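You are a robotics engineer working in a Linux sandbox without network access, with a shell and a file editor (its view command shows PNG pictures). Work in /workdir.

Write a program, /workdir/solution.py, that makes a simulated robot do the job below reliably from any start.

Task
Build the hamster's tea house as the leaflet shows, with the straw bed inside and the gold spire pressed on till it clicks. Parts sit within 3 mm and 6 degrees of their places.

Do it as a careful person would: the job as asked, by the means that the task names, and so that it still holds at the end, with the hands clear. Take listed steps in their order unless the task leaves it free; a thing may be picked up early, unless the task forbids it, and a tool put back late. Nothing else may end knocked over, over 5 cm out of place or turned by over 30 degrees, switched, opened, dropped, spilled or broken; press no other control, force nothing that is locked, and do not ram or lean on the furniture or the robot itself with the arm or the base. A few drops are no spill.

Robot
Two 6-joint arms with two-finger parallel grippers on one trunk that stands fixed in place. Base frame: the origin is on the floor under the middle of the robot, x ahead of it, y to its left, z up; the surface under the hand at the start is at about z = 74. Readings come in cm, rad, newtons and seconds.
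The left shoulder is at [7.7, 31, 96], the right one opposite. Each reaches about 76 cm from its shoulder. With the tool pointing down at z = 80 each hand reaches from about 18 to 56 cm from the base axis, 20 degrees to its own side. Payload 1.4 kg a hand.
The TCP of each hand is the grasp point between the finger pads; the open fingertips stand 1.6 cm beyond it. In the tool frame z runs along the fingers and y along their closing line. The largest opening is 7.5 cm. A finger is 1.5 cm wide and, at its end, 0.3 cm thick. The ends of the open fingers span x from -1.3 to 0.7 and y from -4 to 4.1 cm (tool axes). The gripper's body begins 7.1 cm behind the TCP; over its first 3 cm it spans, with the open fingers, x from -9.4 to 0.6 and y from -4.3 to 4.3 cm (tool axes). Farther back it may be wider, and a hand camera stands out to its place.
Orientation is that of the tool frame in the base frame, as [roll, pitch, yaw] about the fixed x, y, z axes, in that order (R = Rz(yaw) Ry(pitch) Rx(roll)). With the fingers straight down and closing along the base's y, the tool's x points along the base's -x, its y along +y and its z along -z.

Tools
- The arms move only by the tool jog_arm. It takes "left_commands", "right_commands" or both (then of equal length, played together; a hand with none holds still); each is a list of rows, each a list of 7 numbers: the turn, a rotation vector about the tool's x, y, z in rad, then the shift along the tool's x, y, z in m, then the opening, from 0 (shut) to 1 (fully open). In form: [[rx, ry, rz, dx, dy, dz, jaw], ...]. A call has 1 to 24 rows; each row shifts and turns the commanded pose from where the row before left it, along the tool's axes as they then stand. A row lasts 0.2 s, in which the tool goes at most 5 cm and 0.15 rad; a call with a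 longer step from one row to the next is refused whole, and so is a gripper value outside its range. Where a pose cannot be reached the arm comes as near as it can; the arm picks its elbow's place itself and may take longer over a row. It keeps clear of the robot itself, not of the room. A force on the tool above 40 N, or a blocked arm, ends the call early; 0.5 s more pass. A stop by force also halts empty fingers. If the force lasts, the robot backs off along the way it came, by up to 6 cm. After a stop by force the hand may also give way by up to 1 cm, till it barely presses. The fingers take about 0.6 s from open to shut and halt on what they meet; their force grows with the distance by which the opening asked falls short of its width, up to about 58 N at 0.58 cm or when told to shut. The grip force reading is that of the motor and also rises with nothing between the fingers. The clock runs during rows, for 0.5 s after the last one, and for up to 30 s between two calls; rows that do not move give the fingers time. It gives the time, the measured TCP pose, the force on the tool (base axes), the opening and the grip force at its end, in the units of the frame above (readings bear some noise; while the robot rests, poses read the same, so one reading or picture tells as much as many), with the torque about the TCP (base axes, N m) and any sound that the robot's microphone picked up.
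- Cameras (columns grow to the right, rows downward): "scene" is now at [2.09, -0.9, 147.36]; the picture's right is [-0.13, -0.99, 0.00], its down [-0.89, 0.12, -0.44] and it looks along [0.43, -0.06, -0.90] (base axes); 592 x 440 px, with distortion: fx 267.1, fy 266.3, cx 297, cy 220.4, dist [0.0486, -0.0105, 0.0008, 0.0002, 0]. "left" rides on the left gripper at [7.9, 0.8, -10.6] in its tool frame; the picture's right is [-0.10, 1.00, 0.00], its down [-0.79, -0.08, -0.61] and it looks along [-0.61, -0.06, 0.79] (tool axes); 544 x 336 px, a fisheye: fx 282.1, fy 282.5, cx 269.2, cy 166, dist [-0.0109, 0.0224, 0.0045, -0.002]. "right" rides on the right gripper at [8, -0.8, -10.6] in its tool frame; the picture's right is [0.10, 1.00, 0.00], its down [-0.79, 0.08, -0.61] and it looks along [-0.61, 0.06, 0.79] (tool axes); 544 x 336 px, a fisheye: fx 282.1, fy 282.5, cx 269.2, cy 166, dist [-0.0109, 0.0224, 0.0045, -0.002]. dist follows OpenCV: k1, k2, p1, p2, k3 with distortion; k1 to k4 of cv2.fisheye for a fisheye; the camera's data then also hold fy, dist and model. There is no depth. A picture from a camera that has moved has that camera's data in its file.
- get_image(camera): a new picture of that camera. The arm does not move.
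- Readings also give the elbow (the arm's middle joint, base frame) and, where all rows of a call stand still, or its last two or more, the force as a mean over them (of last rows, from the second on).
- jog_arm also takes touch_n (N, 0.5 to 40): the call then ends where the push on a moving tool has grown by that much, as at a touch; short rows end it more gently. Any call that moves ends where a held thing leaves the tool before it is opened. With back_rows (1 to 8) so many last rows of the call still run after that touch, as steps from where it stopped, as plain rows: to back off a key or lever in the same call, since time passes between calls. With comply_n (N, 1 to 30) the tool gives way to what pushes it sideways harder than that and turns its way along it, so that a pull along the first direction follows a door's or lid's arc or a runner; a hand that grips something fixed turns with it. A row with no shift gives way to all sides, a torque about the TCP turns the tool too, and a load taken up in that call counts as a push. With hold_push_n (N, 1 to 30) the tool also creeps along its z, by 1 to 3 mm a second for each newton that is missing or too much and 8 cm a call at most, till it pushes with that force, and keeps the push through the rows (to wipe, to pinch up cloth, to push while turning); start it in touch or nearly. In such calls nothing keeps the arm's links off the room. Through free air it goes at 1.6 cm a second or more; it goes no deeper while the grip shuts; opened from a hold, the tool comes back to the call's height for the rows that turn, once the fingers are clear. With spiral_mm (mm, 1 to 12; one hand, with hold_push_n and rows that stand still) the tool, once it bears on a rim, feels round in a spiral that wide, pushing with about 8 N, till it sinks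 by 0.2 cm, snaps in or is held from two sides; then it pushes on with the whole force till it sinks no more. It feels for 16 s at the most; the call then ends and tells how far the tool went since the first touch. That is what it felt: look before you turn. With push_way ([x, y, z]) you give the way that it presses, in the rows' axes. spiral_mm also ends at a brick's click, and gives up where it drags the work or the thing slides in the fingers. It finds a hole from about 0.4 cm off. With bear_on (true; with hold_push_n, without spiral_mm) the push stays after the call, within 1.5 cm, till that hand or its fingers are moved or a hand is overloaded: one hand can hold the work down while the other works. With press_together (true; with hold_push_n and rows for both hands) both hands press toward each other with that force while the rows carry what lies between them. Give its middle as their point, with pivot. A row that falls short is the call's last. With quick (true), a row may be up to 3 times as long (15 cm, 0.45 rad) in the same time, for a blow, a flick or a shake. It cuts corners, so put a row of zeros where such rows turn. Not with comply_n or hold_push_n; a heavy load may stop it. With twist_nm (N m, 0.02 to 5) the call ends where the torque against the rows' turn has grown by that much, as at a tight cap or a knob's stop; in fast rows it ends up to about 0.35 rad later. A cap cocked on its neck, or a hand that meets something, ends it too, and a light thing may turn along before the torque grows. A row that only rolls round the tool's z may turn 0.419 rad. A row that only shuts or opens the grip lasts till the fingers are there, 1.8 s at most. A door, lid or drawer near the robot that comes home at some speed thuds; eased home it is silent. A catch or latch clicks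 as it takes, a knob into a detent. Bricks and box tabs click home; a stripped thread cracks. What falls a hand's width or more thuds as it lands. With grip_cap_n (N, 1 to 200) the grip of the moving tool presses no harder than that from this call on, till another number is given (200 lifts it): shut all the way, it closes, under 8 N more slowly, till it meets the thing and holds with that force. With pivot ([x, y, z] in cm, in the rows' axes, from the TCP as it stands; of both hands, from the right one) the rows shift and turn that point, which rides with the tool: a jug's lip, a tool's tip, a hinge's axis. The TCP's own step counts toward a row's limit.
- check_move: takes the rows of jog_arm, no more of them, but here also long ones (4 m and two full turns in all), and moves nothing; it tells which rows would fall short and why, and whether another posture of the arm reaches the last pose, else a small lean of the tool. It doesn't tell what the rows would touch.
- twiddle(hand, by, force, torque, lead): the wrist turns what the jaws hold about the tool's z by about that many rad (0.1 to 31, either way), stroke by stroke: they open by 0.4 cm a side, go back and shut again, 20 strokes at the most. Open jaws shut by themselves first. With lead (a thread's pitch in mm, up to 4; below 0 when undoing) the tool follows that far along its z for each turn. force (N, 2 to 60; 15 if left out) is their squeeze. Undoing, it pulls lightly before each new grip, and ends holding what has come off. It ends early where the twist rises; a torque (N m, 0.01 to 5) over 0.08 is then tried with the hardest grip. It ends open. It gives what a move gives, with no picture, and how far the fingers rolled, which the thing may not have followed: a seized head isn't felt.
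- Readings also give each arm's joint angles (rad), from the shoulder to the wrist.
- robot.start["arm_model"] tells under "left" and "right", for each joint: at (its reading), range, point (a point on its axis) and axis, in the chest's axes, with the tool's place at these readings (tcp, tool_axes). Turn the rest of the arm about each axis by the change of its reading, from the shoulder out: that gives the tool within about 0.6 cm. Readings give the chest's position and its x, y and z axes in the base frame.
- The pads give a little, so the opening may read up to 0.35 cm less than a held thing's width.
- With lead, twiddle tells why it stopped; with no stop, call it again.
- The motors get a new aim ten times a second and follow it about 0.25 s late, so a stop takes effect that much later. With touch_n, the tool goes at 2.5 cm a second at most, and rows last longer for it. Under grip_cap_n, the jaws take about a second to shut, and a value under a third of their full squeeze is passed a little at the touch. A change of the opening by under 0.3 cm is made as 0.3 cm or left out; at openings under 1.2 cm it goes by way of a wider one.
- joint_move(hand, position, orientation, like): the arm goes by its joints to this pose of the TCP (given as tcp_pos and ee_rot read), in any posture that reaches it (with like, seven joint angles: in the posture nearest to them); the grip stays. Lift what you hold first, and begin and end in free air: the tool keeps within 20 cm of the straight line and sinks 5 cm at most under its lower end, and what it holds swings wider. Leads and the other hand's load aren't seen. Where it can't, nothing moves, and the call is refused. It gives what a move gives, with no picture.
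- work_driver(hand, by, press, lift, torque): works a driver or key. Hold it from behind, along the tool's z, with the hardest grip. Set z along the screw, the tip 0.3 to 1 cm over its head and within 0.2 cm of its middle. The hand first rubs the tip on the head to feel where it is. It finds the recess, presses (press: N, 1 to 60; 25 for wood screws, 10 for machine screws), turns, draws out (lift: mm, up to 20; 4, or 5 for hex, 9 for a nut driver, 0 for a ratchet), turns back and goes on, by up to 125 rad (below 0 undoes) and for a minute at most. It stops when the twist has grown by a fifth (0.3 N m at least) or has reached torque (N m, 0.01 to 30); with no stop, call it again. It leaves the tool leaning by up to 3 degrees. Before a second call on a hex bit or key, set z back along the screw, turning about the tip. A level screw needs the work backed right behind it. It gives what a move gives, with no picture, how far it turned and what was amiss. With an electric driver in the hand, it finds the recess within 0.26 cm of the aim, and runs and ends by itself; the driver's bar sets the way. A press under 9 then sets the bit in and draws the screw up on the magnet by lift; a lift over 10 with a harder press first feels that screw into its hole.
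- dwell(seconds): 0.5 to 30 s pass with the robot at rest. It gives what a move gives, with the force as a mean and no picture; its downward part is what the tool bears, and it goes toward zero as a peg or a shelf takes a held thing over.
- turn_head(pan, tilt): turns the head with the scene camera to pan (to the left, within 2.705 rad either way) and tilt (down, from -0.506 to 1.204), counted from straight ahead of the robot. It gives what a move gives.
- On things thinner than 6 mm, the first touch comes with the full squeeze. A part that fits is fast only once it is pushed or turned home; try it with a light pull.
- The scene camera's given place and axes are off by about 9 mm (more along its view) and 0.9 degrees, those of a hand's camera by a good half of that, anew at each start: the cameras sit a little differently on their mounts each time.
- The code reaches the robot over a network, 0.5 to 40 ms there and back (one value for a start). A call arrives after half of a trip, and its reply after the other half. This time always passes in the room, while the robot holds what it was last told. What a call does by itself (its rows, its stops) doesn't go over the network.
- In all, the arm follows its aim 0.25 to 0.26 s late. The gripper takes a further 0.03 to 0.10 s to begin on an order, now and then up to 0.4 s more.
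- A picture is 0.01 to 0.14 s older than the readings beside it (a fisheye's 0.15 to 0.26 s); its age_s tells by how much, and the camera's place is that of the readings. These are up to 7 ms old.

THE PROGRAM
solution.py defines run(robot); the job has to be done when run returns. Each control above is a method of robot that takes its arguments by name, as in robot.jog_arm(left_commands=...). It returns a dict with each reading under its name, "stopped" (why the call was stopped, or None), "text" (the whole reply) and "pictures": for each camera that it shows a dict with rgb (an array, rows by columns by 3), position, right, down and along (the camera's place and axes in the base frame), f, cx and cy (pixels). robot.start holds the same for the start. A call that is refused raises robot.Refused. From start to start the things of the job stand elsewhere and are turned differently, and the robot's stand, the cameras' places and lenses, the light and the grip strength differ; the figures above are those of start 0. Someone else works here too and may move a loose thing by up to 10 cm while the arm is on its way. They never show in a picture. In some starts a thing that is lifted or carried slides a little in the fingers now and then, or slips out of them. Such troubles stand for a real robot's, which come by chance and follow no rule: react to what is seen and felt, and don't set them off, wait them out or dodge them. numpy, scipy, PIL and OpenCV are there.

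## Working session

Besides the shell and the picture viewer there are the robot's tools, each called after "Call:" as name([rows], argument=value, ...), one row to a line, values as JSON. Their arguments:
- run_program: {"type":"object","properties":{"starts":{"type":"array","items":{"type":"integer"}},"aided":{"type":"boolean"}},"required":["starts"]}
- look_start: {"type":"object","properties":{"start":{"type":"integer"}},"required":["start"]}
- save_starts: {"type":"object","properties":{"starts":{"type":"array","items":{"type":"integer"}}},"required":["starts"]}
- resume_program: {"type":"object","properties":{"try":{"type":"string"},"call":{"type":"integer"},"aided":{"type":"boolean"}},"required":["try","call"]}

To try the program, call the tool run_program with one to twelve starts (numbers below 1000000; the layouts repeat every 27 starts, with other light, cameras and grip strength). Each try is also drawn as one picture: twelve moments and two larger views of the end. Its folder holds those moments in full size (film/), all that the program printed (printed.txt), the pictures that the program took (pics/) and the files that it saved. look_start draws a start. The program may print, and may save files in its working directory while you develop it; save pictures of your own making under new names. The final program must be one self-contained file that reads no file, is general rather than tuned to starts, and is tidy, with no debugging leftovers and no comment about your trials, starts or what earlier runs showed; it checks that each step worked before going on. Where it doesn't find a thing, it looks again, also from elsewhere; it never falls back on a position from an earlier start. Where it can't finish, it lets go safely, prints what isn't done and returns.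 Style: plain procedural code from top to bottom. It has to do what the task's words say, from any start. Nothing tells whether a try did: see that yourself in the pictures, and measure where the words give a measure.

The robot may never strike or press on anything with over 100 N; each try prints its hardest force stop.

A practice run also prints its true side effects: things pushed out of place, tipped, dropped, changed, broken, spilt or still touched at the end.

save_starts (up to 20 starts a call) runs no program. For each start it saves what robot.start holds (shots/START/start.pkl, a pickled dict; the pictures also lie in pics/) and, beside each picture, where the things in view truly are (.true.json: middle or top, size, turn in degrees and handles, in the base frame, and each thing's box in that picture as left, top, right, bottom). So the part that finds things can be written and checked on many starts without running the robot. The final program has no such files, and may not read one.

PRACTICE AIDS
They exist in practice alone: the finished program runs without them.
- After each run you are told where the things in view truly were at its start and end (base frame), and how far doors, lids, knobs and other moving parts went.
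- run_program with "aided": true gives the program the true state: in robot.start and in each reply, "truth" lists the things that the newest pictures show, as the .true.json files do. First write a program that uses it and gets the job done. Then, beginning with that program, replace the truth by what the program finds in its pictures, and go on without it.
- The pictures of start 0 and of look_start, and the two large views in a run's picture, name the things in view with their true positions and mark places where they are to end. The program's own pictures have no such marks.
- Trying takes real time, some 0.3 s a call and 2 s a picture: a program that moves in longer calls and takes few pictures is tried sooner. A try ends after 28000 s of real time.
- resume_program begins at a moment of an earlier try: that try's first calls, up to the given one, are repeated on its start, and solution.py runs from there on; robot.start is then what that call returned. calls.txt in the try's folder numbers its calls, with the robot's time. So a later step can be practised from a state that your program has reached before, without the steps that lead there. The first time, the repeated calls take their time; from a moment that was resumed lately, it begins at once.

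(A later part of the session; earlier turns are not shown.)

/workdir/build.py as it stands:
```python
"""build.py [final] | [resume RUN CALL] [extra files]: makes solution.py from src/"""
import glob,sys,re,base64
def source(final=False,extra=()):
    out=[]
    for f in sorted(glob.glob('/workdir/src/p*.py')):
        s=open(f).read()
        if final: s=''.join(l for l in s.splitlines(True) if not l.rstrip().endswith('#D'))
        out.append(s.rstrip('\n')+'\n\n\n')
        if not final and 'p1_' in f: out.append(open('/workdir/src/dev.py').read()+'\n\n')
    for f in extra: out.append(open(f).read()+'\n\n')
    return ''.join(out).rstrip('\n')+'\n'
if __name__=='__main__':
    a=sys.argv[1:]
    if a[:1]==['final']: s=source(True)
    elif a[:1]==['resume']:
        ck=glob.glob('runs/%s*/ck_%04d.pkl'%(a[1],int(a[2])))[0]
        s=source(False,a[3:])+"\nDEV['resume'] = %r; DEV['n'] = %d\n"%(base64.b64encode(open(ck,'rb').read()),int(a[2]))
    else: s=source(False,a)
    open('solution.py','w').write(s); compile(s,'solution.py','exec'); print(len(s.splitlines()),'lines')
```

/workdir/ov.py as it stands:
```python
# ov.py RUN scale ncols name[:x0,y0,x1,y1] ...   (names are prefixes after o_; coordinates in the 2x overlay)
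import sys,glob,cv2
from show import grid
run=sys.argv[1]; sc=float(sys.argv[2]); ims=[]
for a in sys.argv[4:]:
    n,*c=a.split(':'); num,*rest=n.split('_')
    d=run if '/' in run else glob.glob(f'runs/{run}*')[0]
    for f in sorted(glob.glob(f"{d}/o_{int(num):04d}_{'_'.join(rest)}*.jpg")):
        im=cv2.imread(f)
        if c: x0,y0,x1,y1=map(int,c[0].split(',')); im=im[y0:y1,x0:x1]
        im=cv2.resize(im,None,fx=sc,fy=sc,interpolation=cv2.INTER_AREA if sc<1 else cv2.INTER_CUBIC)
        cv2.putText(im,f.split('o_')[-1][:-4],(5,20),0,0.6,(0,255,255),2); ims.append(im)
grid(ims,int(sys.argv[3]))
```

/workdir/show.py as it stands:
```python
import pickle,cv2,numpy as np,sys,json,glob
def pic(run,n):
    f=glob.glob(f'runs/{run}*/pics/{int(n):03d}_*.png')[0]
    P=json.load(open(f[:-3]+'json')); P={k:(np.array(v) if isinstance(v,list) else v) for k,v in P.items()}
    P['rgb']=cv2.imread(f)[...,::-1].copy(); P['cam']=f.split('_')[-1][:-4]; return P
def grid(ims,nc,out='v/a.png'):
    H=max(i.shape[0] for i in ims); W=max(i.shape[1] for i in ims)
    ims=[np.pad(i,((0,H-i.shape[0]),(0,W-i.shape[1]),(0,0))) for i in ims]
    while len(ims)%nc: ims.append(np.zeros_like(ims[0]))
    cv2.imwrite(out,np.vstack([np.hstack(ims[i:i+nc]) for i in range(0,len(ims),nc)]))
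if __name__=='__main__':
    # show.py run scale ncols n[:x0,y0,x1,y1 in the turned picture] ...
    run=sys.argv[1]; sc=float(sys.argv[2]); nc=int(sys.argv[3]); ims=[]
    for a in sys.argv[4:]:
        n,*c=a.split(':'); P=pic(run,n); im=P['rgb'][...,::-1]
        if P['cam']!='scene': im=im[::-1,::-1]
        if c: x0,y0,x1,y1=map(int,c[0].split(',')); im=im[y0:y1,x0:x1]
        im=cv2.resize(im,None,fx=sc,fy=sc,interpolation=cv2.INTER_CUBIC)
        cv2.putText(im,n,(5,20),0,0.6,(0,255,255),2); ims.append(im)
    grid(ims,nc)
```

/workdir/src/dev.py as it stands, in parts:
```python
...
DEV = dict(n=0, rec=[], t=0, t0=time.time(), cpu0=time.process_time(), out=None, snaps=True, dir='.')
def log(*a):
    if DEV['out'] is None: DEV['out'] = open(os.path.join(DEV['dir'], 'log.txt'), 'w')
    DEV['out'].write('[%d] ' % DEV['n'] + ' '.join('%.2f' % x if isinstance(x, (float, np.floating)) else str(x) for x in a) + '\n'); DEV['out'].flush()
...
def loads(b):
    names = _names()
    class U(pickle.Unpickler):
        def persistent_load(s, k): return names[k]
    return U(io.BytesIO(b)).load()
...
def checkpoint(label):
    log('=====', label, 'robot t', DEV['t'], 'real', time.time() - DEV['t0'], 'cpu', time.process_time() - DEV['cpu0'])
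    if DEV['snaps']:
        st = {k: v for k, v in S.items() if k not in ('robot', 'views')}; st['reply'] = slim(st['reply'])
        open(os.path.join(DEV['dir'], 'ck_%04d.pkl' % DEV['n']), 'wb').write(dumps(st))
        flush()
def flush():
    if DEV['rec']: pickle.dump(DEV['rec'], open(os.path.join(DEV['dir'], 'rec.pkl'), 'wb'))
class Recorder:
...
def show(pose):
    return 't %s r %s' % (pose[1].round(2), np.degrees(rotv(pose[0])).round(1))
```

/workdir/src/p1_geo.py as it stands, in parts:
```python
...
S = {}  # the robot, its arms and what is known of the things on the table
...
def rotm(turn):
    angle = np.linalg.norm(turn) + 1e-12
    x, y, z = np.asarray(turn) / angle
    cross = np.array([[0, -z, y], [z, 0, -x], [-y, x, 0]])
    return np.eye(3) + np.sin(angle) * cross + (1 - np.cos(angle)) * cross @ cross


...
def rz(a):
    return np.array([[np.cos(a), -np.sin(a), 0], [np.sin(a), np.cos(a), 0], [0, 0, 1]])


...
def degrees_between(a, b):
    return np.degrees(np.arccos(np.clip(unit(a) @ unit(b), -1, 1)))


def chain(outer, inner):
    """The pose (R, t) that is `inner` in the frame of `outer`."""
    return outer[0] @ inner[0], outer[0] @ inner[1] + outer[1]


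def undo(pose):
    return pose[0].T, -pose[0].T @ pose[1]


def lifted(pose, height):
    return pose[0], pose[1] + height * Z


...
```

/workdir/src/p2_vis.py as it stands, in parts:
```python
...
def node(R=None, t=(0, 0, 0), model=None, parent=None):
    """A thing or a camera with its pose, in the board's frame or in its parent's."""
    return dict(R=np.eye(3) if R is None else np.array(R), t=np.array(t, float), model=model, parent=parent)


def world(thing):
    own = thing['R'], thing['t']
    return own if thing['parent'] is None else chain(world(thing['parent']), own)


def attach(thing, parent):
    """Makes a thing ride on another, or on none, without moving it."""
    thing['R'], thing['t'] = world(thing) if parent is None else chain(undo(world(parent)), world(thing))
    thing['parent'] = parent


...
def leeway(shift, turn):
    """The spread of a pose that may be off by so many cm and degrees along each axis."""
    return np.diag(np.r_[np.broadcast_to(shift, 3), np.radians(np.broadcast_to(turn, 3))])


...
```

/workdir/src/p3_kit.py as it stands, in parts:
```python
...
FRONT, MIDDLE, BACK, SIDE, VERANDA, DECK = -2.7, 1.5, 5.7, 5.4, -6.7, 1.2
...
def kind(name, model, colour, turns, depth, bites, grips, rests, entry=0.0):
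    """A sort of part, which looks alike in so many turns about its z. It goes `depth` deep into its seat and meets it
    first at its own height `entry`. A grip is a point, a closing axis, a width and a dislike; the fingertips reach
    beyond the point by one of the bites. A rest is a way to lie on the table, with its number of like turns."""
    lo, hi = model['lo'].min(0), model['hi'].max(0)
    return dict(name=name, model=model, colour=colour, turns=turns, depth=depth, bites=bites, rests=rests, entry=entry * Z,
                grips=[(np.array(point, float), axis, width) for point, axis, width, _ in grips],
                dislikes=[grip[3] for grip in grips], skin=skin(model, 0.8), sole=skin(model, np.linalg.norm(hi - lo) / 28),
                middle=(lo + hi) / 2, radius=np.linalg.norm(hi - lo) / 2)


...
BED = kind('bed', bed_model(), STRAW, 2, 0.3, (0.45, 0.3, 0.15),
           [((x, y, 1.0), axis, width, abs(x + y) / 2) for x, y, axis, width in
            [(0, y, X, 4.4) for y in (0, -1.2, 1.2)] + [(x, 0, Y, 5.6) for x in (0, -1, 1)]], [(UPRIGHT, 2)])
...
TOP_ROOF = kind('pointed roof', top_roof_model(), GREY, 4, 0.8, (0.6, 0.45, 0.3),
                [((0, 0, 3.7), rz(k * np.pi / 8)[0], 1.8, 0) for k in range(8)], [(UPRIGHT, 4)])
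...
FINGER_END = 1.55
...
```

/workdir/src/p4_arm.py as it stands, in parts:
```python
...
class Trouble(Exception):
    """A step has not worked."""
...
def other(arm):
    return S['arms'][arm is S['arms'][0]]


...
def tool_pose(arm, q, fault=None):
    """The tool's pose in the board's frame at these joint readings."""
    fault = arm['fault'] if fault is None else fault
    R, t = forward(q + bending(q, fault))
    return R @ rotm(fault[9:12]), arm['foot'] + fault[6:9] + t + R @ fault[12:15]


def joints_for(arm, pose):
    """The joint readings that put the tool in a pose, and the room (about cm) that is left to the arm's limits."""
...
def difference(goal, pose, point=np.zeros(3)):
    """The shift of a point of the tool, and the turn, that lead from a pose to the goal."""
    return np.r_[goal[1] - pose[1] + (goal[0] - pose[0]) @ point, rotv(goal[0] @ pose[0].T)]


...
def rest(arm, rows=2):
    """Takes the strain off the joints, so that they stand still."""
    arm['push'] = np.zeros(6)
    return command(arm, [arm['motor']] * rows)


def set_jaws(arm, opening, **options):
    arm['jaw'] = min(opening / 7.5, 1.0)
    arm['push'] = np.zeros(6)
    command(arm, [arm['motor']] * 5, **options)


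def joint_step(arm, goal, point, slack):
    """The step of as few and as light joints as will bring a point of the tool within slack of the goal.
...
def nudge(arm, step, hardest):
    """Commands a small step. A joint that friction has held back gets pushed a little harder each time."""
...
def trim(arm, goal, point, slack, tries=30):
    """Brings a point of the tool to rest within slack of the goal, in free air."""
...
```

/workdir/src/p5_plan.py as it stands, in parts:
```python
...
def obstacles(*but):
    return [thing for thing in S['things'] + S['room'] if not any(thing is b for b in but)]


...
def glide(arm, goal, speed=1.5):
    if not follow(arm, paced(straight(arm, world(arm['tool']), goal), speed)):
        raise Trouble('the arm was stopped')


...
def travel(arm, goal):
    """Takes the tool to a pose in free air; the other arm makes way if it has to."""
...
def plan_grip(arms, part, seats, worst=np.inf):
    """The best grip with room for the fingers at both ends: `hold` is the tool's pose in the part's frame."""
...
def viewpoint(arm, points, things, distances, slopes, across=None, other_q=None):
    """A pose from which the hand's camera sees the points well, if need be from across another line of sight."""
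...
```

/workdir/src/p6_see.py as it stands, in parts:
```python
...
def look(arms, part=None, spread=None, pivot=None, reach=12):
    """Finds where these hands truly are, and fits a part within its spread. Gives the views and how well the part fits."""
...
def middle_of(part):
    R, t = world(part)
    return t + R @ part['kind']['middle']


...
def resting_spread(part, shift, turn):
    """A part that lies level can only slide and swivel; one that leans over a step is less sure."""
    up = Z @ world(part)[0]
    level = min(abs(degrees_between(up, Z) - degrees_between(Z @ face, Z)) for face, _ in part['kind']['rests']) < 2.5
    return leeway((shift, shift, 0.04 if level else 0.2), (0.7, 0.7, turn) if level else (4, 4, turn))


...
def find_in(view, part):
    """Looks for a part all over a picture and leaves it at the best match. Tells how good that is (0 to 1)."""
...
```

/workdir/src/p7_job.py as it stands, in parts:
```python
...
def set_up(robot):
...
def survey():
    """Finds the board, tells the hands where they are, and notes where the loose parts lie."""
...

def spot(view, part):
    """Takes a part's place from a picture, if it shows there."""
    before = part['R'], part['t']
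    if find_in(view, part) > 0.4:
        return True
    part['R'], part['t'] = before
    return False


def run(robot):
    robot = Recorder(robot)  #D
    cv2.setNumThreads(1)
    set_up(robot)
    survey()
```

```bash
cd /workdir && python3 - <<'E'
p='/workdir/src/p7_job.py'; s=open(p).read()
a=s.index("def run(robot)")
open('/workdir/src/p9_job.py','w').write(s[:a])
import os; os.remove(p)
E
cat > src/p7_pick.py <<'E'
# ---------------------------------------------------------------- picking up

def spot(view, part):
    """Takes a part's place from a picture, if it shows there."""
    before = part['R'], part['t']
    if find_in(view, part) > 0.4:
        return True
    part['R'], part['t'] = before
    return False


def recheck(arm, part):
    """Looks at a part from the hand over it. Tells whether it is to be seen."""
    if part['fixed']:
        return look([arm], part, leeway((0.08, 0.15, 0.03), (1, 3, 2)), part['t'] + 0.5 * Z)[1] > 0.35
    views, share = look([arm], part, resting_spread(part, 0.3, 4), middle_of(part))
    if part.get('seen') and share > 0.55:
        return True
    part['seen'] = spot(views[0], part)
    return part['seen']


def approach(part, seats):
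    """Brings a hand over the part and looks, till the part lies as the grip was planned for."""
    for _ in range(5):
        plan = plan_grip(S['arms'], part, seats)
        if plan is None:
            raise Trouble('there is no way to grip the ' + part['kind']['name'])
        arm, before = plan['arm'], chain(world(part), plan['hold'])
        log('plan', arm['name'], plan['cost'], 'open', plan['opening'], 'lean', degrees_between(before[0][:, 2], -Z), show(before))  #D
        travel(arm, lifted(before, 4))
        set_jaws(arm, plan['opening'])
        if not recheck(arm, part):
            raise Trouble('the %s is not where it was' % part['kind']['name'])
        pose = nearest_turn(part, plan['hold'], before)
        moved = difference(pose, before, FINGER_END * Z)
        if np.linalg.norm(moved[:3]) < 0.7 and np.linalg.norm(moved[3:]) < 0.12:
            return plan
    raise Trouble('the %s does not lie still' % part['kind']['name'])


def nearest_turn(part, hold, pose):
    """Renames the part's like sides so that the hold comes nearest to a pose of the tool. Gives the hold's pose."""
    turns = part['kind']['turns']
    part['R'] = max((part['R'] @ rz(2 * np.pi * k / turns) for k in range(turns)), key=lambda R: np.trace(R @ hold[0] @ pose[0].T))
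    return chain(world(part), hold)


def in_hand(part):
    """How a held part may have shifted between the pads, and round which point."""
    return leeway((0.2, 0.04, 0.2), (0.8, 4, 3 if part['kind'] is TOP_ROOF else 0.8)), Z


def holding(arm):
    return -0.45 < arm['gap'] - arm['width'] < 0.25 and arm['gap'] > 0.12


def grasp(part, plan):
    """Goes down on the part and shuts the fingers, which square it up between them."""
    arm, goal = plan['arm'], chain(world(part), plan['hold'])
    glide(arm, lifted(goal, 0.5), 1.0)
    trim(arm, goal, FINGER_END * Z, (0.1, 0.12, 1.5, 1.5), 12)
    log('grasp miss', difference(goal, world(arm['tool']), FINGER_END * Z))  #D
    arm['width'] = plan['width']
    set_jaws(arm, 0, grip_cap_n=20 if part['kind'] is BED else 35)
    log('gap', arm['gap'], 'force', S['reply'][arm['name'] + '_grip_force'])  #D
    if not holding(arm):
        raise Trouble('the fingers have missed the ' + part['kind']['name'])
    attach(part, arm['tool'])
    point = part['R'] @ plan['point'] + part['t']
    part['R'] = rotm(np.cross(part['R'] @ plan['hold'][0][:, 1], Y)) @ part['R']
    part['t'] = point * [1, 0, 1] - part['R'] @ plan['point']
    arm['held'], part['fixed'] = part, False


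def pick(part, seats):
    plan = approach(part, seats)
    arm = plan['arm']
    grasp(part, plan)
    glide(arm, lifted(world(arm['tool']), 3.5), 0.5)
    if not holding(arm) or look([arm], part, *in_hand(part))[1] < 0.3:
        raise Trouble('the %s has not come up with the hand' % part['kind']['name'])
    return arm, plan['seat']
E
cat > src/p8_place.py <<'E'
# ---------------------------------------------------------------- putting in place

def over(arm, seat, height=0.0):
    """The tool's pose that has the held part at this height over the seat."""
    return chain(lifted(seat, height), undo((arm['held']['R'], arm['held']['t'])))


def lead_point(arm):
    """The point of the held part that meets the seat first, in the tool's frame."""
    return arm['held']['R'] @ arm['held']['kind']['entry'] + arm['held']['t']


def watch(arm, seat):
    """Brings the other hand to where its camera sees the held part go into the seat, across the holder's own view."""
    part, watcher = arm['held'], other(arm)
    sort, here = part['kind'], world(arm['tool'])
    poses = [over(arm, seat, height) for height in (0, sort['depth'] + 2.5)]
    entry = seat[1] + sort['entry'] + sort['depth'] * Z
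    points = entry + np.array([[x, y, z] for x in (-1, 1) for y in (-1, 1) for z in (0.3, 1.5)]) * [sort['span'], sort['span'], 1]
    hand = [piece for piece in arm['fingers'] + arm['body']]
    pose = viewpoint(watcher, points, obstacles(part) + hand, (24, 28, 33, 39), (35, 25, 45, 55),
                     entry - world(arm['eye'])[1], [joints_for(arm, pose)[0] for pose in poses])
    log('watch', pose and show(pose))  #D
    if pose is None:
        return [arm]
    travel(watcher, pose)
    return [arm, watcher]


def line_up(arm, arms, seat):
    """Brings the held part just over its seat, as the cameras see it, on the arc by which the shoulder will lower it."""
    part = arm['held']
    sort = part['kind']
    slack = 0.05, 0.15, 1.0, float(np.clip(3.4 / sort['span'], 0.5, 2))
    for turn in range(6):
        q = joints_for(arm, over(arm, seat, sort['depth'] - 0.05))[0]
        point = lead_point(arm)
        rate = difference(tool_pose(arm, q + 1e-3 * np.eye(6)[1]), tool_pose(arm, q), point)[2] * 1e3
        goal = tool_pose(arm, q + 0.45 / rate * np.eye(6)[1])
        miss = difference(goal, world(arm['tool']), point)
        log('line up', turn, miss * [1, 1, 1, 57, 57, 57])  #D
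        if turn and not joint_step(arm, goal, point, 1.5 * np.array(slack)).any():
            return
        if miss[2] < -1:
            glide(arm, lifted(goal, 0.4), 0.8)
        trim(arm, goal, point, slack if turn else 2 * np.array(slack), 15)
        look(arms, part, in_hand(part)[0] * 0.4, Z, 6)


def lower(arm, seat):
    """Lets the held part down into its seat with a light push. Gives the height at which it has come to rest."""
    sort, point = arm['held']['kind'], lead_point(arm)
    stalled, least = 0, np.inf
    while stalled < 6:
        height = -difference(over(arm, seat), world(arm['tool']), point)[2]
        stalled, least = stalled + 1 if height > least - 0.04 else 0, min(least, height)
        log('  lower', height, difference(over(arm, seat), world(arm['tool']), point) * [1, 1, 1, 57, 57, 57], 'F', S['reply'][arm['name'] + '_contact_force'])  #D
        if height < 0.03:
            break
        goal = over(arm, seat, max(height - (0.35 if height > sort['depth'] - 0.6 else 0.7), -0.15))
        nudge(arm, joint_step(arm, goal, point, (0.15, 0.1, 1.5, 1.5)), 2.0)
    return height


def let_go(arm):
    """Opens the fingers and takes the hand straight up."""
    part = arm['held']
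    rest(arm)
    attach(part, None)
    arm['held'] = None
    set_jaws(arm, arm['width'] + 1.2)
    glide(arm, lifted(world(arm['tool']), 4), 0.8)


def place(arm, seat):
    part = arm['held']
    sort = part['kind']
    travel(arm, over(arm, seat, sort['depth'] + 2.5))
    arms = watch(arm, seat)
    look(arms, part, *in_hand(part))
    line_up(arm, arms, seat)
    height = lower(arm, seat)
    look(arms, part, in_hand(part)[0] * 0.4, Z, 6)
    log('lowered', height, difference(seat, world(part)) * [1, 1, 1, 57, 57, 57])  #D
    let_go(arm)
    part['R'], part['t'] = seat
    look(arms, part, leeway(0.15, 2), seat[1])
    log('placed', difference(seat, world(part)) * [1, 1, 1, 57, 57, 57])  #D
    part['fixed'] = True
E
python3 - <<'E'
p='/workdir/src/p9_job.py'; s=open(p).read()
a=s.index("def spot(")
s=s[:a]+'''def seats_at(sort, pose):
    return [chain(pose, (rz(2 * np.pi * k / sort['turns']), np.zeros(3))) for k in range(sort['turns'])]


def steps():
    """The leaflet's steps: a part, what it goes on (the floor if nothing is named) and its pose on that."""
    parts = S['parts']
    todo = [(parts['bed'][0], None, 0, (MIDDLE, 0, DECK))]
    todo += [(post, None, 0, (x, y, DECK)) for post, (x, y) in zip(parts['posts'], [(BACK, -SIDE), (FRONT, -SIDE), (BACK, SIDE), (FRONT, SIDE)])]
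    todo += [(parts['paper'][0], None, 0, (BACK, 0, DECK))]
    todo += [(wall, None, np.pi / 2, (MIDDLE, y, DECK)) for wall, y in zip(parts['windows'], (-SIDE, SIDE))]
    todo += [(parts['doorway'][0], None, 0, (FRONT, 0, DECK))]
    todo += [(rail, None, 0, (VERANDA, y, 0.2)) for rail, y in zip(parts['railings'], (5, -5))]
    todo += [(parts['wide_roof'][0], None, 0, (MIDDLE, 0, DECK + 7.2)), (parts['storey'][0], parts['wide_roof'][0], 0, (0, 0, 1.2)),
             (parts['top_roof'][0], parts['storey'][0], 0, (0, 0, 2.8)), (parts['spire'][0], parts['top_roof'][0], 0, (0, 0, 4.2))]
    return todo


def install(part, base, yaw, at):
    seat = chain(world(base or node()), (rz(yaw), np.array(at, float)))
    place(*pick(part, seats_at(part['kind'], seat)))


def run(robot):
    cv2.setNumThreads(1)
    set_up(robot)
    survey()
    for step in steps():
        install(*step)
'''
open(p,'w').write(s)
p='/workdir/src/p3_kit.py'; s=open(p).read()
s=s.replace("radius=np.linalg.norm(hi - lo) / 2)","radius=np.linalg.norm(hi - lo) / 2, span=hi[:2].max())")
open(p,'w').write(s)
E
cat > x2.py <<'E'
def run(robot):
    robot = Recorder(robot); cv2.setNumThreads(1)
    try:
        if DEV.get('resume'):
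            S.update(loads(base64.b64decode(DEV['resume']))); S['robot'] = robot
        else:
            set_up(robot); survey(); S['next'] = 0
        for k, step in list(enumerate(steps()))[S['next']:LAST]:
            S['next'] = k; checkpoint('step %d %s' % (k, step[0]['kind']['name']))
            install(*step)
        S['next'] = LAST
    except Exception: log(traceback.format_exc()); print(traceback.format_exc()[-400:])
    checkpoint('end'); flush()
E
echo "LAST = 3" > last.py; python3 build.py x2.py last.py
```

```text
1606 lines
```

Call:
run_program(starts=[0], aided=true)

```text
start 0: the program ran to its end; ended at 263 s after 208 calls; force stops 0; side effects: none; picture: runs/012_start0/film.png
truly, at the start (base frame, cm): straw bed block middle [24.9, 9.9, 76.3], turned -11.0 degrees; grooved corner post middle [49.1, 14.0, 80.3], turned -90.0 degrees; grooved corner post middle [49.1, 19.8, 80.3], turned -90.0 degrees; grooved corner post middle [49.1, 25.6, 80.3], turned -90.0 degrees; grooved corner post middle [49.1, 31.4, 80.3], turned -90.0 degrees; paper-paned wall middle [42.5, 26.0, 79.2], turned -90.0 degrees; round-window wall middle [29.1, 18.5, 79.2], turned -90.0 degrees; round-window wall middle [29.1, 29.5, 79.2], turned -90.0 degrees; doorway wall middle [36.5, 17.5, 79.2], turned -90.0 degrees; wide lower roof middle [43.5, -24.0, 77.1], turned -90.0 degrees; red upper storey middle [24.6, -42.0, 77.5], turned 163.0 degrees; pointed top roof middle [26.8, -19.9, 78.2], turned 111.0 degrees; veranda railing middle [34.8, -36.5, 77.5], turned -90.0 degrees; veranda railing middle [29.3, -36.5, 77.5], turned -90.0 degrees; gold roof spire middle [51.9, -37.3, 76.4], turned -98.0 degrees; tea house floor middle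 [37.3, -4.0, 76.4], turned -90.0 degrees
truly, at the end (base frame, cm): straw bed block middle [38.7, -4.0, 77.5], turned -90.0 degrees; grooved corner post middle [43.0, -9.4, 80.5], turned 179.0 degrees; grooved corner post middle [34.6, -9.4, 80.5], turned -90.0 degrees; grooved corner post middle [49.1, 25.6, 80.3], turned -90.0 degrees; grooved corner post middle [49.1, 31.4, 80.3], turned -90.0 degrees; paper-paned wall middle [42.5, 26.0, 79.2], turned -90.0 degrees; round-window wall middle [28.9, 18.5, 79.3], turned -90.0 degrees; round-window wall middle [29.1, 29.5, 79.2], turned -90.0 degrees; doorway wall middle [36.5, 17.5, 79.2], turned -90.0 degrees; wide lower roof middle [43.5, -24.0, 77.1], turned -90.0 degrees; red upper storey middle [24.6, -42.0, 77.5], turned 163.0 degrees; pointed top roof middle [26.8, -19.9, 78.2], turned 111.0 degrees; veranda railing middle [34.8, -36.5, 77.5], turned -90.0 degrees; veranda railing middle [29.3, -36.5, 77.5], turned -90.0 degrees; gold roof spire middle [56.3, -39.3, 74.7], turned 172.0 degrees; tea house floor middle [37.3, -4.0, 76.4], turned -90.0 degrees
```

```bash
cd /workdir && grep -v "guess\|camera" runs/012_start0/log.txt | sed -n '17,150p' | sed 's/np.float64//g; s/array//g; s/  */ /g' | cut -c1-170
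```

```text
[22] ===== step 0 bed robot t 38.40 real 31.45 cpu 6.60
[22] plan right 0.26 open 7.50 lean 7.50 t [-12.4 13.82 2.24] r [-112.5 132.9 7.4]
[24] right follow 24 dq [-5. -7. 11. -5. 5. 3.] t [-12.33 13.65 6.28]
[27] look [('right', (0.85), ([ 0.11, -0.53, -0.43, -0.83, 0.07, 0.18]))]
[27] part bed 0.71 [-0.02 -0.07 -0.03 -2.17 0.44 -1.79] t [-12.4 13.89 -0.03] r [-1.5 1.9 78.7]
[27] find bed 0.63 t [-12.41 13.88 -0.02] r [-1.4 2.5 79. ]
[28] right follow 4 dq [-3. -8. 5. -1. -2. 1.] t [-12.25 13.76 2.95]
[28] miss [-0.1 3.5 -6.1 0.5 -0.1 0.1] step [ 0. 17. 0. -12. 9. 0.] push [0. 0. 0. 0. 0. 0.]
[29] miss [ 1.1 0.7 -4.1 -0. -0.4 0. ] step [ 0. 11. 0. -4. -4. 0.] push [ 0. 21. 0. -11. 13. 0.]
[30] miss [ 0.6 0.4 -2. -0. -0.3 0. ] step [ 0. 5. 0. -2. 0. 0.] push [ 0. 23. 0. -13. -13. 0.]
[31] miss [ 0. -0.7 -1.7 -0.2 -0.3 0. ] step [0. 5. 0. 3. 0. 0.] push [ 0. 25. 0. -15. 0. 0.]
[32] miss [ 0. -0.7 -1.6 -0.2 -0.3 0. ] step [0. 5. 0. 3. 0. 0.] push [ 0. 27. 0. 12. 0. 0.]
[33] miss [ 0.7 0.6 0.5 -0. -0.4 0. ] step [0. 0. 0. 0. 0. 0.] push [ 0. 29. 0. 14. 0. 0.]
[34] miss [ 0.7 0.6 0.5 -0. -0.4 0. ] step [0. 0. 0. 0. 0. 0.] push [0. 0. 0. 0. 0. 0.]
[34] grasp miss [ 0.08 0.09 0.06 0. -0.01 0. ]
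[35] gap 5.56 force 9.40
[36] right follow 8 dq [ 0. 14. -3. 3. 0. -0.] t [-12.55 13.55 5.16]
[38] look [('right', (0.82), ([ 0.09, -0.01, 0.12, 0.1 , -0.18, -0.15]))]
[38] part bed 0.31 [-0.05 -0.01 -0.05 0.36 -1.29 -0.63] t [-12.43 13.75 3.16] r [-0.8 2.1 79.4]
[39] right follow 18 dq [ 9. 6. 1. 1. -1. 5.] t [0.88 0.18 5.86]
[39] watch t [-2.55 15.77 14.04] r [ 86.8 113.2 -33.8]
[40] left follow 17 dq [ 1. -14. -0. 1. 3. -7.] t [-2.39 15.83 14.46]
[43] look [('right', (0.91), ([ 0.21, -0.21, 0.22, 0.44, -0.2 , -0.27])), ('left', (0.78), ([ 0.25, -0.27, -0.68, -0.28, 1.67, -0.51]))]
[43] part bed 0.58 [-0.01 0.01 0. 0.15 0.07 -0.27] t [ 1.35 -0.05 3.93] r [-0.1 0.2 0.8]
[43] line up 0 [ 0.32 0.18 -2.03 0.47 -0.69 -0.77]
[44] right follow 3 dq [ 1. -4. -2. 7. 1. -4.] t [1.29 0.16 4.62]
[44] miss [ 3. 1. -2. 0.2 -0.4 0.1] step [ 0. 14. 0. -12. -4. 0.] push [0. 0. 0. 0. 0. 0.]
[45] miss [ 1.9 1. -0.5 0.2 -0.3 0.1] step [ 0. 0. 0. -8. 0. 0.] push [ 0. 19. 0. -13. -13. 0.]
[46] miss [ 0.1 -0.3 -0.4 0.1 -0.1 0.1] step [0. 0. 0. 0. 0. 0.] push [ 0. 0. 0. -15. 0. 0.]
[47] miss [ 0.1 -0.3 -0.4 0.1 -0.1 0.1] step [0. 0. 0. 0. 0. 0.] push [0. 0. 0. 0. 0. 0.]
[50] look [('right', (0.93), ([ 0.04, 0.04, -0.12, 0.03, 0.04, 0.04])), ('left', (0.77), ([-0.04, 0.02, -0.04, 0.04, 0.14, 0. ]))]
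[50] part bed 0.57 [ 0.01 0. -0.01 0.02 0.06 0.01] t [1.74 0.23 1.92] r [ 0.3 -0.5 -0.1]
[50] line up 1 [-0.07 -0.11 -0.02 0.1 -0.06 0.13]
[50] miss [-0.8 -1.3 -0.1 0.1 -0.1 0.1] step [ 0. 0. 0. 4. -2. 0.] push [0. 0. 0. 0. 0. 0.]
[50] miss [-1.2 -2. -0.1 0.1 -0.1 0.1] step [ 0. 0. 0. 4. -2. 0.] push [0. 0. 0. 0. 0. 0.]
[51] miss [ 0.6 -0.2 -0.1 0.3 -0.3 0.1] step [0. 0. 0. 0. 0. 0.] push [ 0. 0. 0. 11. -13. 0.]
[52] miss [ 0.1 0.4 -0.1 0.4 -0.2 0.1] step [0. 0. 0. 0. 0. 0.] push [0. 0. 0. 0. 0. 0.]
[55] look [('right', (0.93), ([-0.02, -0.01, 0. , -0.02, 0.05, 0.01])), ('left', (0.78), ([ 0.04, 0.01, 0.03, 0.05, -0.07, 0.03]))]
[55] part bed 0.59 [ 0.01 -0. -0.01 0.02 0.03 0.02] t [1.64 0.1 1.93] r [-0.1 -0.3 -0.2]
[55] line up 2 [ 0.03 0.02 -0.03 0.44 -0.26 0.16]
[55] miss [ 0.5 0.4 -0.1 0.3 -0.2 0.1] step [0. 0. 0. 0. 0. 0.] push [0. 0. 0. 0. 0. 0.]
[55] lower 0.73 [-0.14 -0.1 -0.73 0.06 0.26 0.16] F [0.3, -1.0, -0.5]
[55] miss [-0.1 -0. -3.5 0.2 -0.1 0.1] step [0. 9. 0. 0. 0. 0.] push [0. 0. 0. 0. 0. 0.]
[56] lower 0.73 [-0.15 -0.09 -0.73 0.11 0.29 0.16] F [-1.3, -1.1, 1.3]
[56] miss [-0.1 0.1 -3.5 0.3 -0.1 0.1] step [0. 9. 0. 0. 0. 0.] push [ 0. 19. 0. 0. 0. 0.]
[57] lower 0.73 [-0.16 -0.09 -0.73 0.1 0.3 0.18] F [-1.5, -1.0, 1.4]
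[57] miss [-0.2 0. -3.5 0.3 -0.1 0.1] step [0. 9. 0. 0. 0. 0.] push [ 0. 21. 0. 0. 0. 0.]
[58] lower 0.34 [-0.01 0.02 -0.34 0.43 -0.15 0.18] F [-3.5, -2.2, 1.5]
[58] miss [ 0.8 0.8 -3.5 0.5 -0.4 0.1] step [ 0. 9. 0. -7. 0. 0.] push [ 0. 23. 0. 0. 0. 0.]
[59] lower 0.11 [ 0.02 0.04 -0.11 0.53 -0.29 0.18] F [-2.1, -2.4, 2.5]
[59] miss [ 0.8 0.8 -2.6 0.5 -0.4 0.1] step [ 0. 6. 0. -7. 0. 0.] push [ 0. 25. 0. -13. 0. 0.]
[60] lower 0.10 [ 0.03 0.04 -0.1 0.54 -0.3 0.18] F [-1.1, -1.3, 4.7]
[60] miss [ 0.8 0.8 -2.5 0.5 -0.4 0.1] step [ 0. 6. 0. -7. 0. 0.] push [ 0. 27. 0. -15. 0. 0.]
[61] lower 0.08 [ 0.02 0.04 -0.08 0.53 -0.29 0.18] F [-4.0, -3.1, 4.1]
[61] miss [ 0.7 0.7 -2.3 0.5 -0.4 0.1] step [ 0. 6. 0. -6. 0. 0.] push [ 0. 29. 0. -17. 0. 0.]
[62] lower 0.08 [ 0.02 0.04 -0.08 0.53 -0.3 0.18] F [-4.4, -3.6, 4.3]
[62] miss [ 0.7 0.7 -2.3 0.5 -0.4 0.1] step [ 0. 5. 0. -6. 0. 0.] push [ 0. 31. 0. -19. 0. 0.]
[63] lower 0.07 [ 0.02 0.04 -0.07 0.54 -0.3 0.18] F [-3.0, -2.7, 5.0]
[63] miss [ 0.7 0.7 -2.2 0.5 -0.4 0.1] step [ 0. 5. 0. -6. 0. 0.] push [ 0. 33. 0. -21. 0. 0.]
[64] lower 0.06 [ 0.03 0.04 -0.06 0.54 -0.31 0.18] F [-3.9, -3.1, 4.3]
[64] miss [ 0.7 0.7 -2.1 0.5 -0.4 0.1] step [ 0. 5. 0. -6. 0. 0.] push [ 0. 35. 0. -23. 0. 0.]
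[65] lower -0.00 [ 0.05 0.06 0. 0.6 -0.38 0.18] F [-4.0, -3.3, 5.0]
[68] look [('right', (0.95), ([ 0.01, 0.04, 0.05, 0.08, -0.01, 0.03])), ('left', (0.76), ([ 0.01, 0. , -0.01, 0.03, 0.03, -0. ]))]
[68] part bed 0.64 [-0.02 -0. 0.01 0.01 0.72 0.05] t [ 1.46 -0.02 1.23] r [-0.5 1.1 -0.2]
[68] lowered -0.00 [ 0.04 0.02 -0.03 0.51 -1.09 0.18]
[71] right follow 6 dq [ -0. 12. -13. 10. 0. 0.] t [ 1.22 -0. 7.16]
[74] look [('right', (0.9), ([ 0.03, 0.06, 0.18, 0.17, -0.26, 0.01])), ('left', (0.8), ([-0. , -0.03, 0. , -0.02, -0.01, -0.03]))]
[74] part bed 0.79 [-0.09 -0.03 -0.04 -0.4 3.31 -0.62] t [ 1.41 -0.03 1.16] r [-0.4 3.3 -0.6]
[74] placed [ 0.09 0.03 0.04 0.4 -3.31 0.62]
[74] ===== step 1 post robot t 103.70 real 109.18 cpu 17.14
[74] plan left 0.90 open 4.00 lean 22.50 t [11.78 18. 6.45] r [ 0. 157.5 0. ]
[75] right follow 18 dq [ 3. -12. -5. -2. 5. -2.] t [-11.27 -40.87 23.89]
[76] left follow 16 dq [ -1. 1. 1. 1. -16. -11.] t [11.6 17.77 10.34]
[79] look [('left', (0.81), ([ 0.19, -0.06, 0.19, -0.53, -0.09, 0.14]))]
[79] part post 0.75 [ 0.01 -0.01 -0. -0.05 -0.06 -0.06] t [11.81 17.98 1. ] r [-0.1 -0.1 -0.1]
[80] left follow 5 dq [-1. -3. -2. 2. 3. 6.] t [11.85 17.93 7.12]
[80] miss [ 1.5 -0.3 -5.7 -0.2 -0.4 -0.2] step [ 0. 17. 0. -7. 0. 0.] push [0. 0. 0. 0. 0. 0.]
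[81] miss [ 1.5 -0.3 -1. -0.2 -0.4 -0.2] step [ 0. 4. 0. -7. 0. 0.] push [ 0. 21. 0. -13. 0. 0.]
[82] miss [-0.2 0.4 -1.4 -0.1 -0.1 -0.2] step [0. 4. 0. 0. 0. 0.] push [ 0. 23. 0. -15. 0. 0.]
[83] miss [-0.3 0.4 -1.2 -0.1 -0.1 -0.2] step [0. 3. 0. 0. 0. 0.] push [ 0. 25. 0. 0. 0. 0.]
[84] miss [-0.4 0.5 -1. -0.1 -0.1 -0.2] step [0. 0. 0. 0. 0. 0.] push [ 0. 27. 0. 0. 0. 0.]
[85] miss [-0.4 0.5 -1. -0.1 -0.1 -0.2] step [0. 0. 0. 0. 0. 0.] push [0. 0. 0. 0. 0. 0.]
[85] grasp miss [-0.08 0.06 -0.12 -0. 0. -0.01]
[86] gap 1.76 force 33.00
[87] left follow 8 dq [ 0. 17. -1. 2. -0. -0.] t [11.71 18. 9.39]
[89] look [('left', (0.84), ([-0.11, -0.13, -0.04, 0.05, 0.09, -0.24]))]
[89] part post 0.43 [-0.11 0.01 -0.06 -0.79 -2.91 0.48] t [11.84 17.97 3.89] r [ 1.3 -2.1 -0.1]
[90] left follow 20 dq [ 2. 9. 10. -6. 10. 10.] t [ 5.72 -5.13 9.48]
[90] watch t [-12.4 -10.87 19.4 ] r [-19.3 146.5 5.6]
[91] right follow 13 dq [ -1. -9. -10. 4. -4. -3.] t [-12.23 -10.83 19.91]
[94] look [('left', (0.81), ([-0.28, 0.42, -0.33, 0.7 , 0.39, -0.1 ])), ('right', (0.8), ([-0.32, -0.01, -0.57, -0.5 , 0.62, 0.6 ]))]
[94] part post 0.54 [-0.12 -0.01 -0.05 -0.39 2.77 -0.3 ] t [ 5.32 -4.34 3.59] r [ 3.1 4. -88.9]
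[94] line up 0 [ 0.5 -1.25 -0.99 -4.84 -0.93 -1.03]
[94] miss [ 7.5 -15.1 -3.3 -2.8 -0.9 -0.3] step [ 0. -80. 196. -186. -25. -14.] push [0. 0. 0. 0. 0. 0.]
[95] miss [ 0.6 -1.7 1. -0.7 0.5 -0. ] step [ 0. -5. 0. -6. -3. 0.] push [ 0. -22. 12. -12. -15. -9.]
[96] miss [-1.3 1.5 0.2 -0.4 0.6 -0. ] step [0. 0. 0. 7. 0. 0.] push [ 0. -24. 0. -14. -17. 0.]
[97] miss [-1.2 1.4 0.2 -0.4 0.6 -0. ] step [0. 0. 0. 6. 0. 0.] push [0. 0. 0. 9. 0. 0.]
[98] miss [-0.4 1. 0.2 -0.5 0.6 0. ] step [0. 0. 0. 3. 0. 0.] push [ 0. 0. 0. 11. 0. 0.]
[99] miss [ 0.8 0.1 0.3 -0.6 0.5 0. ] step [0. 0. 0. 0. 0. 0.] push [ 0. 0. 0. 13. 0. 0.]
[100] miss [ 1. 0.1 0.3 -0.6 0.5 0. ] step [ 0. 0. 0. -2. 3. 0.] push [0. 0. 0. 0. 0. 0.]
[101] miss [ 0.9 -0. 0.3 -0.6 0.5 0. ] step [0. 0. 0. 0. 0. 0.] push [ 0. 0. 0. -12. 13. 0.]
[102] miss [ 1.1 -0.2 0.4 -0.6 0.5 0. ] step [ 0. 0. 0. -3. 0. 0.] push [0. 0. 0. 0. 0. 0.]
[103] miss [ 1.1 -0.3 0.4 -0.6 0.5 0. ] step [ 0. 0. 0. -3. 0. 0.] push [ 0. 0. 0. -12. 0. 0.]
[104] miss [ 1.1 -0.3 0.4 -0.6 0.5 0. ] step [ 0. 0. 0. -3. 0. 0.] push [ 0. 0. 0. -14. 0. 0.]
[105] miss [-0.6 1.7 1.1 -0.4 0.7 0. ] step [ 0. -7. 0. 4. 5. 9.] push [ 0. 0. 0. -16. 0. 0.]
[106] miss [ 1.4 0.2 1.2 -0.5 0.5 -0.1] step [ 0. -7. 0. -2. 4. 0.] push [ 0. -22. 0. 9. 13. 11.]
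[107] miss [ 0.4 -0.6 1.2 -0.6 0.6 -0.1] step [ 0. -7. 0. -2. 0. 0.] push [ 0. -24. 0. -12. 15. 0.]
[108] miss [ 0.5 -0.2 1. -0.6 0.6 -0.1] step [0. 0. 0. 0. 0. 0.] push [ 0. -26. 0. -14. 0. 0.]
[113] look [('left', (0.86), ([ 0.15, 0.01, 0.02, 0.1 , -0. , 0.09])), ('right', (0.78), ([-0.03, 0. , -0.02, -0.03, 0.02, 0.09]))]
[113] part post 0.53 [-0.03 -0.01 0.01 0.07 0.55 -0.11] t [ 5.83 -5.44 2.27] r [ 2.3 0.3 -89.3]
[113] line up 1 [-0.04 -0.1 0.33 -2.04 0.93 -0.7 ]
[113] miss [-1.6 -0.2 1.5 -1.2 0.8 -0.2] step [ 15. -6. 0. 5. -44. -20.] push [0. 0. 0. 0. 0. 0.]
[113] miss [-2.5 -0.3 2.2 -1.8 1.2 -0.4] step [ 15. -6. 0. 5. -44. -20.] push [0. 0. 0. 0. 0. 0.]
[114] miss [ 1.3 -9.1 1.8 -1.1 -0.6 -0.1] step [ 0. -4. 0. -12. -13. -7.] push [ 10. -22. 0. 9. -15. -9.]
[115] miss [ 3.3 -6.3 1.5 -0.8 -0.8 0.2] step [ 0. -3. 0. -12. -4. 0.] push [ 0. -24. 0. -12. -17. -11.]
[116] miss [ 2.3 -3.2 1.3 -0.5 -0.7 0.2] step [ 0. -3. 0. -7. 0. 0.] push [ 0. -26. 0. -14. -19. 0.]
[117] miss [ 1.8 -2.7 0.9 -0.4 -0.7 0.2] step [ 0. -2. 0. -6. 0. 0.] push [ 0. -28. 0. -16. 0. 0.]
[118] miss [ 1.8 -2.7 0.9 -0.4 -0.7 0.2] step [ 0. -2. 0. -6. 0. 0.] push [ 0. -30. 0. -18. 0. 0.]
[119] miss [-4.4 3.3 -0.5 0.1 -0.2 0.2] step [ 0. 0. 0. 9. -2. 0.] push [ 0. -32. 0. -20. 0. 0.]
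[120] miss [-1.5 0.4 -0.3 -0.2 -0.4 0.2] step [ 0. 0. 0. 2. -2. 0.] push [ 0. 0. 0. 9. -15. 0.]
[121] miss [ 5.6 -6.8 0.8 -0.8 -1. 0.2] step [ 0. 0. 0. -15. -2. 0.] push [ 0. 0. 0. 11. -17. 0.]
[122] miss [ 6.3 -6.1 0.8 -0.7 -1.1 0.2] step [ 0. 0. 0. -15. 0. 0.] push [ 0. 0. 0. -12. -19. 0.]
[123] miss [ 1.5 -2.8 0.4 -0.5 -0.7 0.2] step [ 0. 0. 0. -5. -2. 0.] push [ 0. 0. 0. -14. 0. 0.]
[124] miss [ 1.4 -1.9 0.1 -0.4 -0.7 0.2] step [ 0. 0. 0. -4. 0. 0.] push [ 0. 0. 0. -16. -15. 0.]
[125] miss [-4.5 4. -0.2 0.2 -0.2 0.2] step [ 0. 0. 0. 10. 0. 0.] push [ 0. 0. 0. -18. 0. 0.]
[126] miss [-3.5 3. -1.2 0. -0.3 0.2] step [0. 3. 0. 8. 0. 0.] push [0. 0. 0. 9. 0. 0.]
[127] miss [-0. -0.5 -0.3 -0.3 -0.6 0.2] step [0. 0. 0. 0. 0. 0.] push [ 0. 21. 0. 11. 0. 0.]
[132] look [('left', (0.85), ([ 0.15, 0.06, 0.04, -0.02, -0.09, 0.2 ])), ('right', (0.79), ([ 0.03, 0.01, 0.02, 0. , -0.05, -0.03]))]
[132] part post 0.58 [-0.01 -0. 0. 0.03 0.07 -0.04] t [ 5.84 -5.3 2.64] r [ -0.2 0.5 -90.2]
[132] line up 2 [-0.02 -0.22 -0.04 -0.56 -0.77 0.25]
[132] miss [-0.1 -3.1 -0.2 -0.4 -0.5 0.1] step [ 0. 0. 0. -6. -7. 0.] push [0. 0. 0. 0. 0. 0.]
[132] miss [-0.1 -4.7 -0.2 -0.6 -0.8 0.1] step [-4. 0. 0. -6. 3. 0.] push [0. 0. 0. 0. 0. 0.]
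[133] miss [-0.7 -3.6 -1.4 -0.7 -0.7 0.1] step [-3. 4. 0. -4. 0. 0.] push [ -8. 0. 0. -12. 13. 0.]
[134] miss [-5.1 2.1 -1.7 -0.2 -0.2 0.2] step [ 0. 4. 0. 9. -5. 0.] push [-10. 21. 0. -14. 0. 0.]
```

```bash
cd /workdir && cat > lg.sh <<'E'
#!/bin/bash
# lg.sh RUN from to [exclude pattern]
awk -F'[][]' -v a=$2 -v b=$3 '/^\[[0-9]+\]/{on=($2+0>=a && $2+0<=b)} on' runs/$1*/log.txt | grep -v "guess\|  camera\|${4:-  miss}" | sed 's/np.float64//g; s/array//g; s/  */ /g; s/\[ /[/g; s/ \]/]/g; s/[(),]//g' | cut -c1-${5:-170}
E
chmod +x lg.sh; ./lg.sh 012 133 210 "  miss\|follow"; python3 ov.py 012 0.7 2 38 43_1 89 132_0 132_1 208_1
```

```text
[142] look ['left' 0.87 [-0.02 0.06 -0.11 0.15 0.11 0.03] 'right' 0.78 [-0.  -0.  -0.  0.  -0.  -0.05]]
[142] part post 0.56 [0. -0. -0. 0.07 0.03 -0.04] t [5.77 -5.43 2.38] r [-0.3 0.7 -90.4]
[142] line up 3 [0.05 -0.09 0.22 -0.6 -0.99 0.38]
[142] lower 1.18 [-0.06 0.03 -1.18 -0.24 -0.63 0.38] F [-3.6 2.6 0.1]
[143] lower 1.20 [-0.23 0.2 -1.2 0.08 -0.32 0.37] F [1.5 0.5 1.3]
[144] lower 1.12 [-0.18 0.14 -1.12 -0.05 -0.44 0.37] F [0.3 -0.3 1.7]
[145] lower 0.95 [-0.13 0.07 -0.95 -0.23 -0.56 0.36] F [-2.7 2.3 0.8]
[146] lower 0.77 [-0.06 -0.02 -0.77 -0.46 -0.75 0.35] F [2.5 -2.3 1.5]
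[147] lower 0.53 [-0.08 0.01 -0.53 -0.44 -0.76 0.36] F [-3.2 1.8 1.2]
[148] lower 0.47 [-0.1 0.03 -0.47 -0.42 -0.73 0.36] F [1.0 -0.2 2.0]
[149] lower 0.01 [0.03 -0.1 -0.01 -0.8 -1.11 0.36] F [-8.3 7.4 0.5]
[152] look ['left' 0.84 [0.01 -0.02 -0.04 0.  -0.  -0.] 'right' 0.78 [0.  0.  0.01 0.03 -0.03 0.01]]
[152] part post 0.57 [0. 0. -0.02 0.11 -0.37 -0.09] t [5.69 -5.36 1.25] r [-0.6 1.3 -90.3]
[152] lowered 0.01 [0.01 -0.04 -0.05 -0.44 -1.26 0.31]
[158] look ['left' 0.84 [-0.05 0.05 0.01 -0.11 0.07 -0.04] 'right' 0.78 [0.  -0.02 -0.02 -0.02 0.02 -0.01]]
[158] part post 0.67 [0.01 0.03 0.01 -0.02 -0.16 -0.17] t [5.71 -5.37 1.21] r [0.1 -0.1 -90.2]
[158] placed [-0.01 -0.03 -0.01 0.02 0.16 0.17]
[158] ===== step 2 post robot t 197.80 real 216.58 cpu 26.57
[158] plan left 0.57 open 4.00 lean 7.50 t [11.79 23.8 6.45] r [0. 172.5 0.]
[162] look ['left' 0.84 [0.14 -0.22 0.38 -0.4  -0.71 0.23]]
[162] part post 0.71 [0.01 -0.02 -0. -0.03 0.07 0.03] t [11.81 23.78 1.] r [-0. 0.1 0.]
[166] grasp miss [0.12 -0.02 0.1 0. -0.01 -0.]
[167] gap 1.76 force 30.90
[170] look ['left' 0.85 [0.02 -0.17 -0.07 0.07 0.03 -0.27]]
[170] part post 0.54 [-0.12 -0. -0.04 0.07 -1.86 0.] t [12.04 23.7 4.25] r [0.2 -1.3 -0.1]
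[172] watch t [-7.01 -23.81 19.4] r [-92.6 120.7 26.9]
[176] look ['left' 0.9 [-0.09 0.37 -0.37 0.93 0.04 -0.28] 'right' 0.81 [0.11 0.16 0.25 0.92 -0.13 -0.28]]
[176] part post 0.61 [-0.04 -0. -0.15 -0.01 1.51 0.12] t [-2.84 -4.82 4.01] r [1.1 1.7 -0.8]
[176] line up 0 [0.27 -0.74 -1.41 -1.59 -2.07 0.82]
[180] look ['left' 0.87 [0.2  0.07 0.17 -0.08 -0.1  0.21] 'right' 0.78 [-0.01 -0.  0.02 0.01 0.02 -0.02]]
[180] part post 0.60 [0. -0. -0. 0.02 0.11 -0.01] t [-2.48 -5.38 2.61] r [-0.1 -0. 0.3]
[180] line up 1 [-0.11 -0.15 -0.01 -0.33 -0.32 -0.32]
[187] look ['left' 0.87 [0.06 -0.04 0.06 -0.07 -0.12 0.05] 'right' 0.82 [-0.01 -0.01 -0.01 0.  0.06 0.01]]
[187] part post 0.60 [0. -0. -0. -0.01 -0.09 -0.01] t [-2.5 -5.61 2.72] r [-0.6 0. 0.3]
[187] line up 2 [-0.09 0.08 -0.12 0.16 -0.37 -0.29]
[187] lower 1.52 [-0.2 0.22 -1.52 0.6 -0.03 -0.3] F [-1.2 1.1 -0.4]
[188] lower 1.45 [-0.03 -0. -1.45 0.14 -0.38 -0.3] F [-2.7 3.7 0.6]
[189] lower 1.32 [-0.05 0.02 -1.32 0.13 -0.39 -0.3] F [-4.6 5.5 0.5]
[190] lower 1.19 [-0.13 0.13 -1.19 0.29 -0.28 -0.31] F [-2.2 4.3 0.9]
[191] lower 0.88 [-0.03 0.05 -0.88 0.02 -0.56 -0.31] F [-3.7 2.9 0.9]
[192] lower 0.33 [0.03 -0.03 -0.33 -0.35 -0.85 -0.31] F [-1.5 2.3 0.2]
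[193] lower 0.19 [-0.09 0.13 -0.19 -0.08 -0.64 -0.31] F [-7.7 9.1 2.3]
[194] lower 0.09 [-0.03 0.07 -0.09 -0.22 -0.79 -0.31] F [-0.3 0.2 5.4]
[195] lower 0.09 [-0. 0.1 -0.09 -0.16 -0.87 -0.31] F [-6.0 8.0 3.6]
[196] lower 0.05 [0.04 0.04 -0.05 -0.29 -0.96 -0.31] F [-6.4 7.9 3.0]
[197] lower 0.05 [0.04 0.04 -0.05 -0.28 -0.96 -0.31] F [-1.8 4.5 4.5]
[198] lower 0.04 [0.01 0.08 -0.04 -0.21 -0.9 -0.31] F [-6.2 7.7 4.2]
[199] lower 0.03 [0.02 0.06 -0.03 -0.34 -1. -0.31] F [-3.4 3.7 5.3]
[202] look ['left' 0.85 [-0.01 0.08 -0.11 0.2  0.08 0.02] 'right' 0.8 [0.  -0.01 0.  -0.04 0.01 0.04]]
[202] part post 0.62 [0.01 0. -0.02 0. -0.19 0.02] t [-2.7 -5.41 1.24] r [0.5 0.9 0.3]
[202] lowered 0.03 [-0. 0.01 -0.04 -0.5 -0.85 -0.3]
[208] look ['left' 0.92 [0.03 -0.06 0.04 -0.2  -0.18 0.] 'right' 0.79 [0.02 0.  0.02 -0.02 -0.02 0.03]]
[208] part post 0.70 [0.01 -0.01 0. -0.2 -0.22 -0.1] t [-2.69 -5.41 1.2] r [-0.2 -0.2 -0.1]
[208] placed [-0.01 0.01 -0. 0.2 0.22 0.1]
[208] ===== end robot t 262.60 real 290.43 cpu 36.07
```

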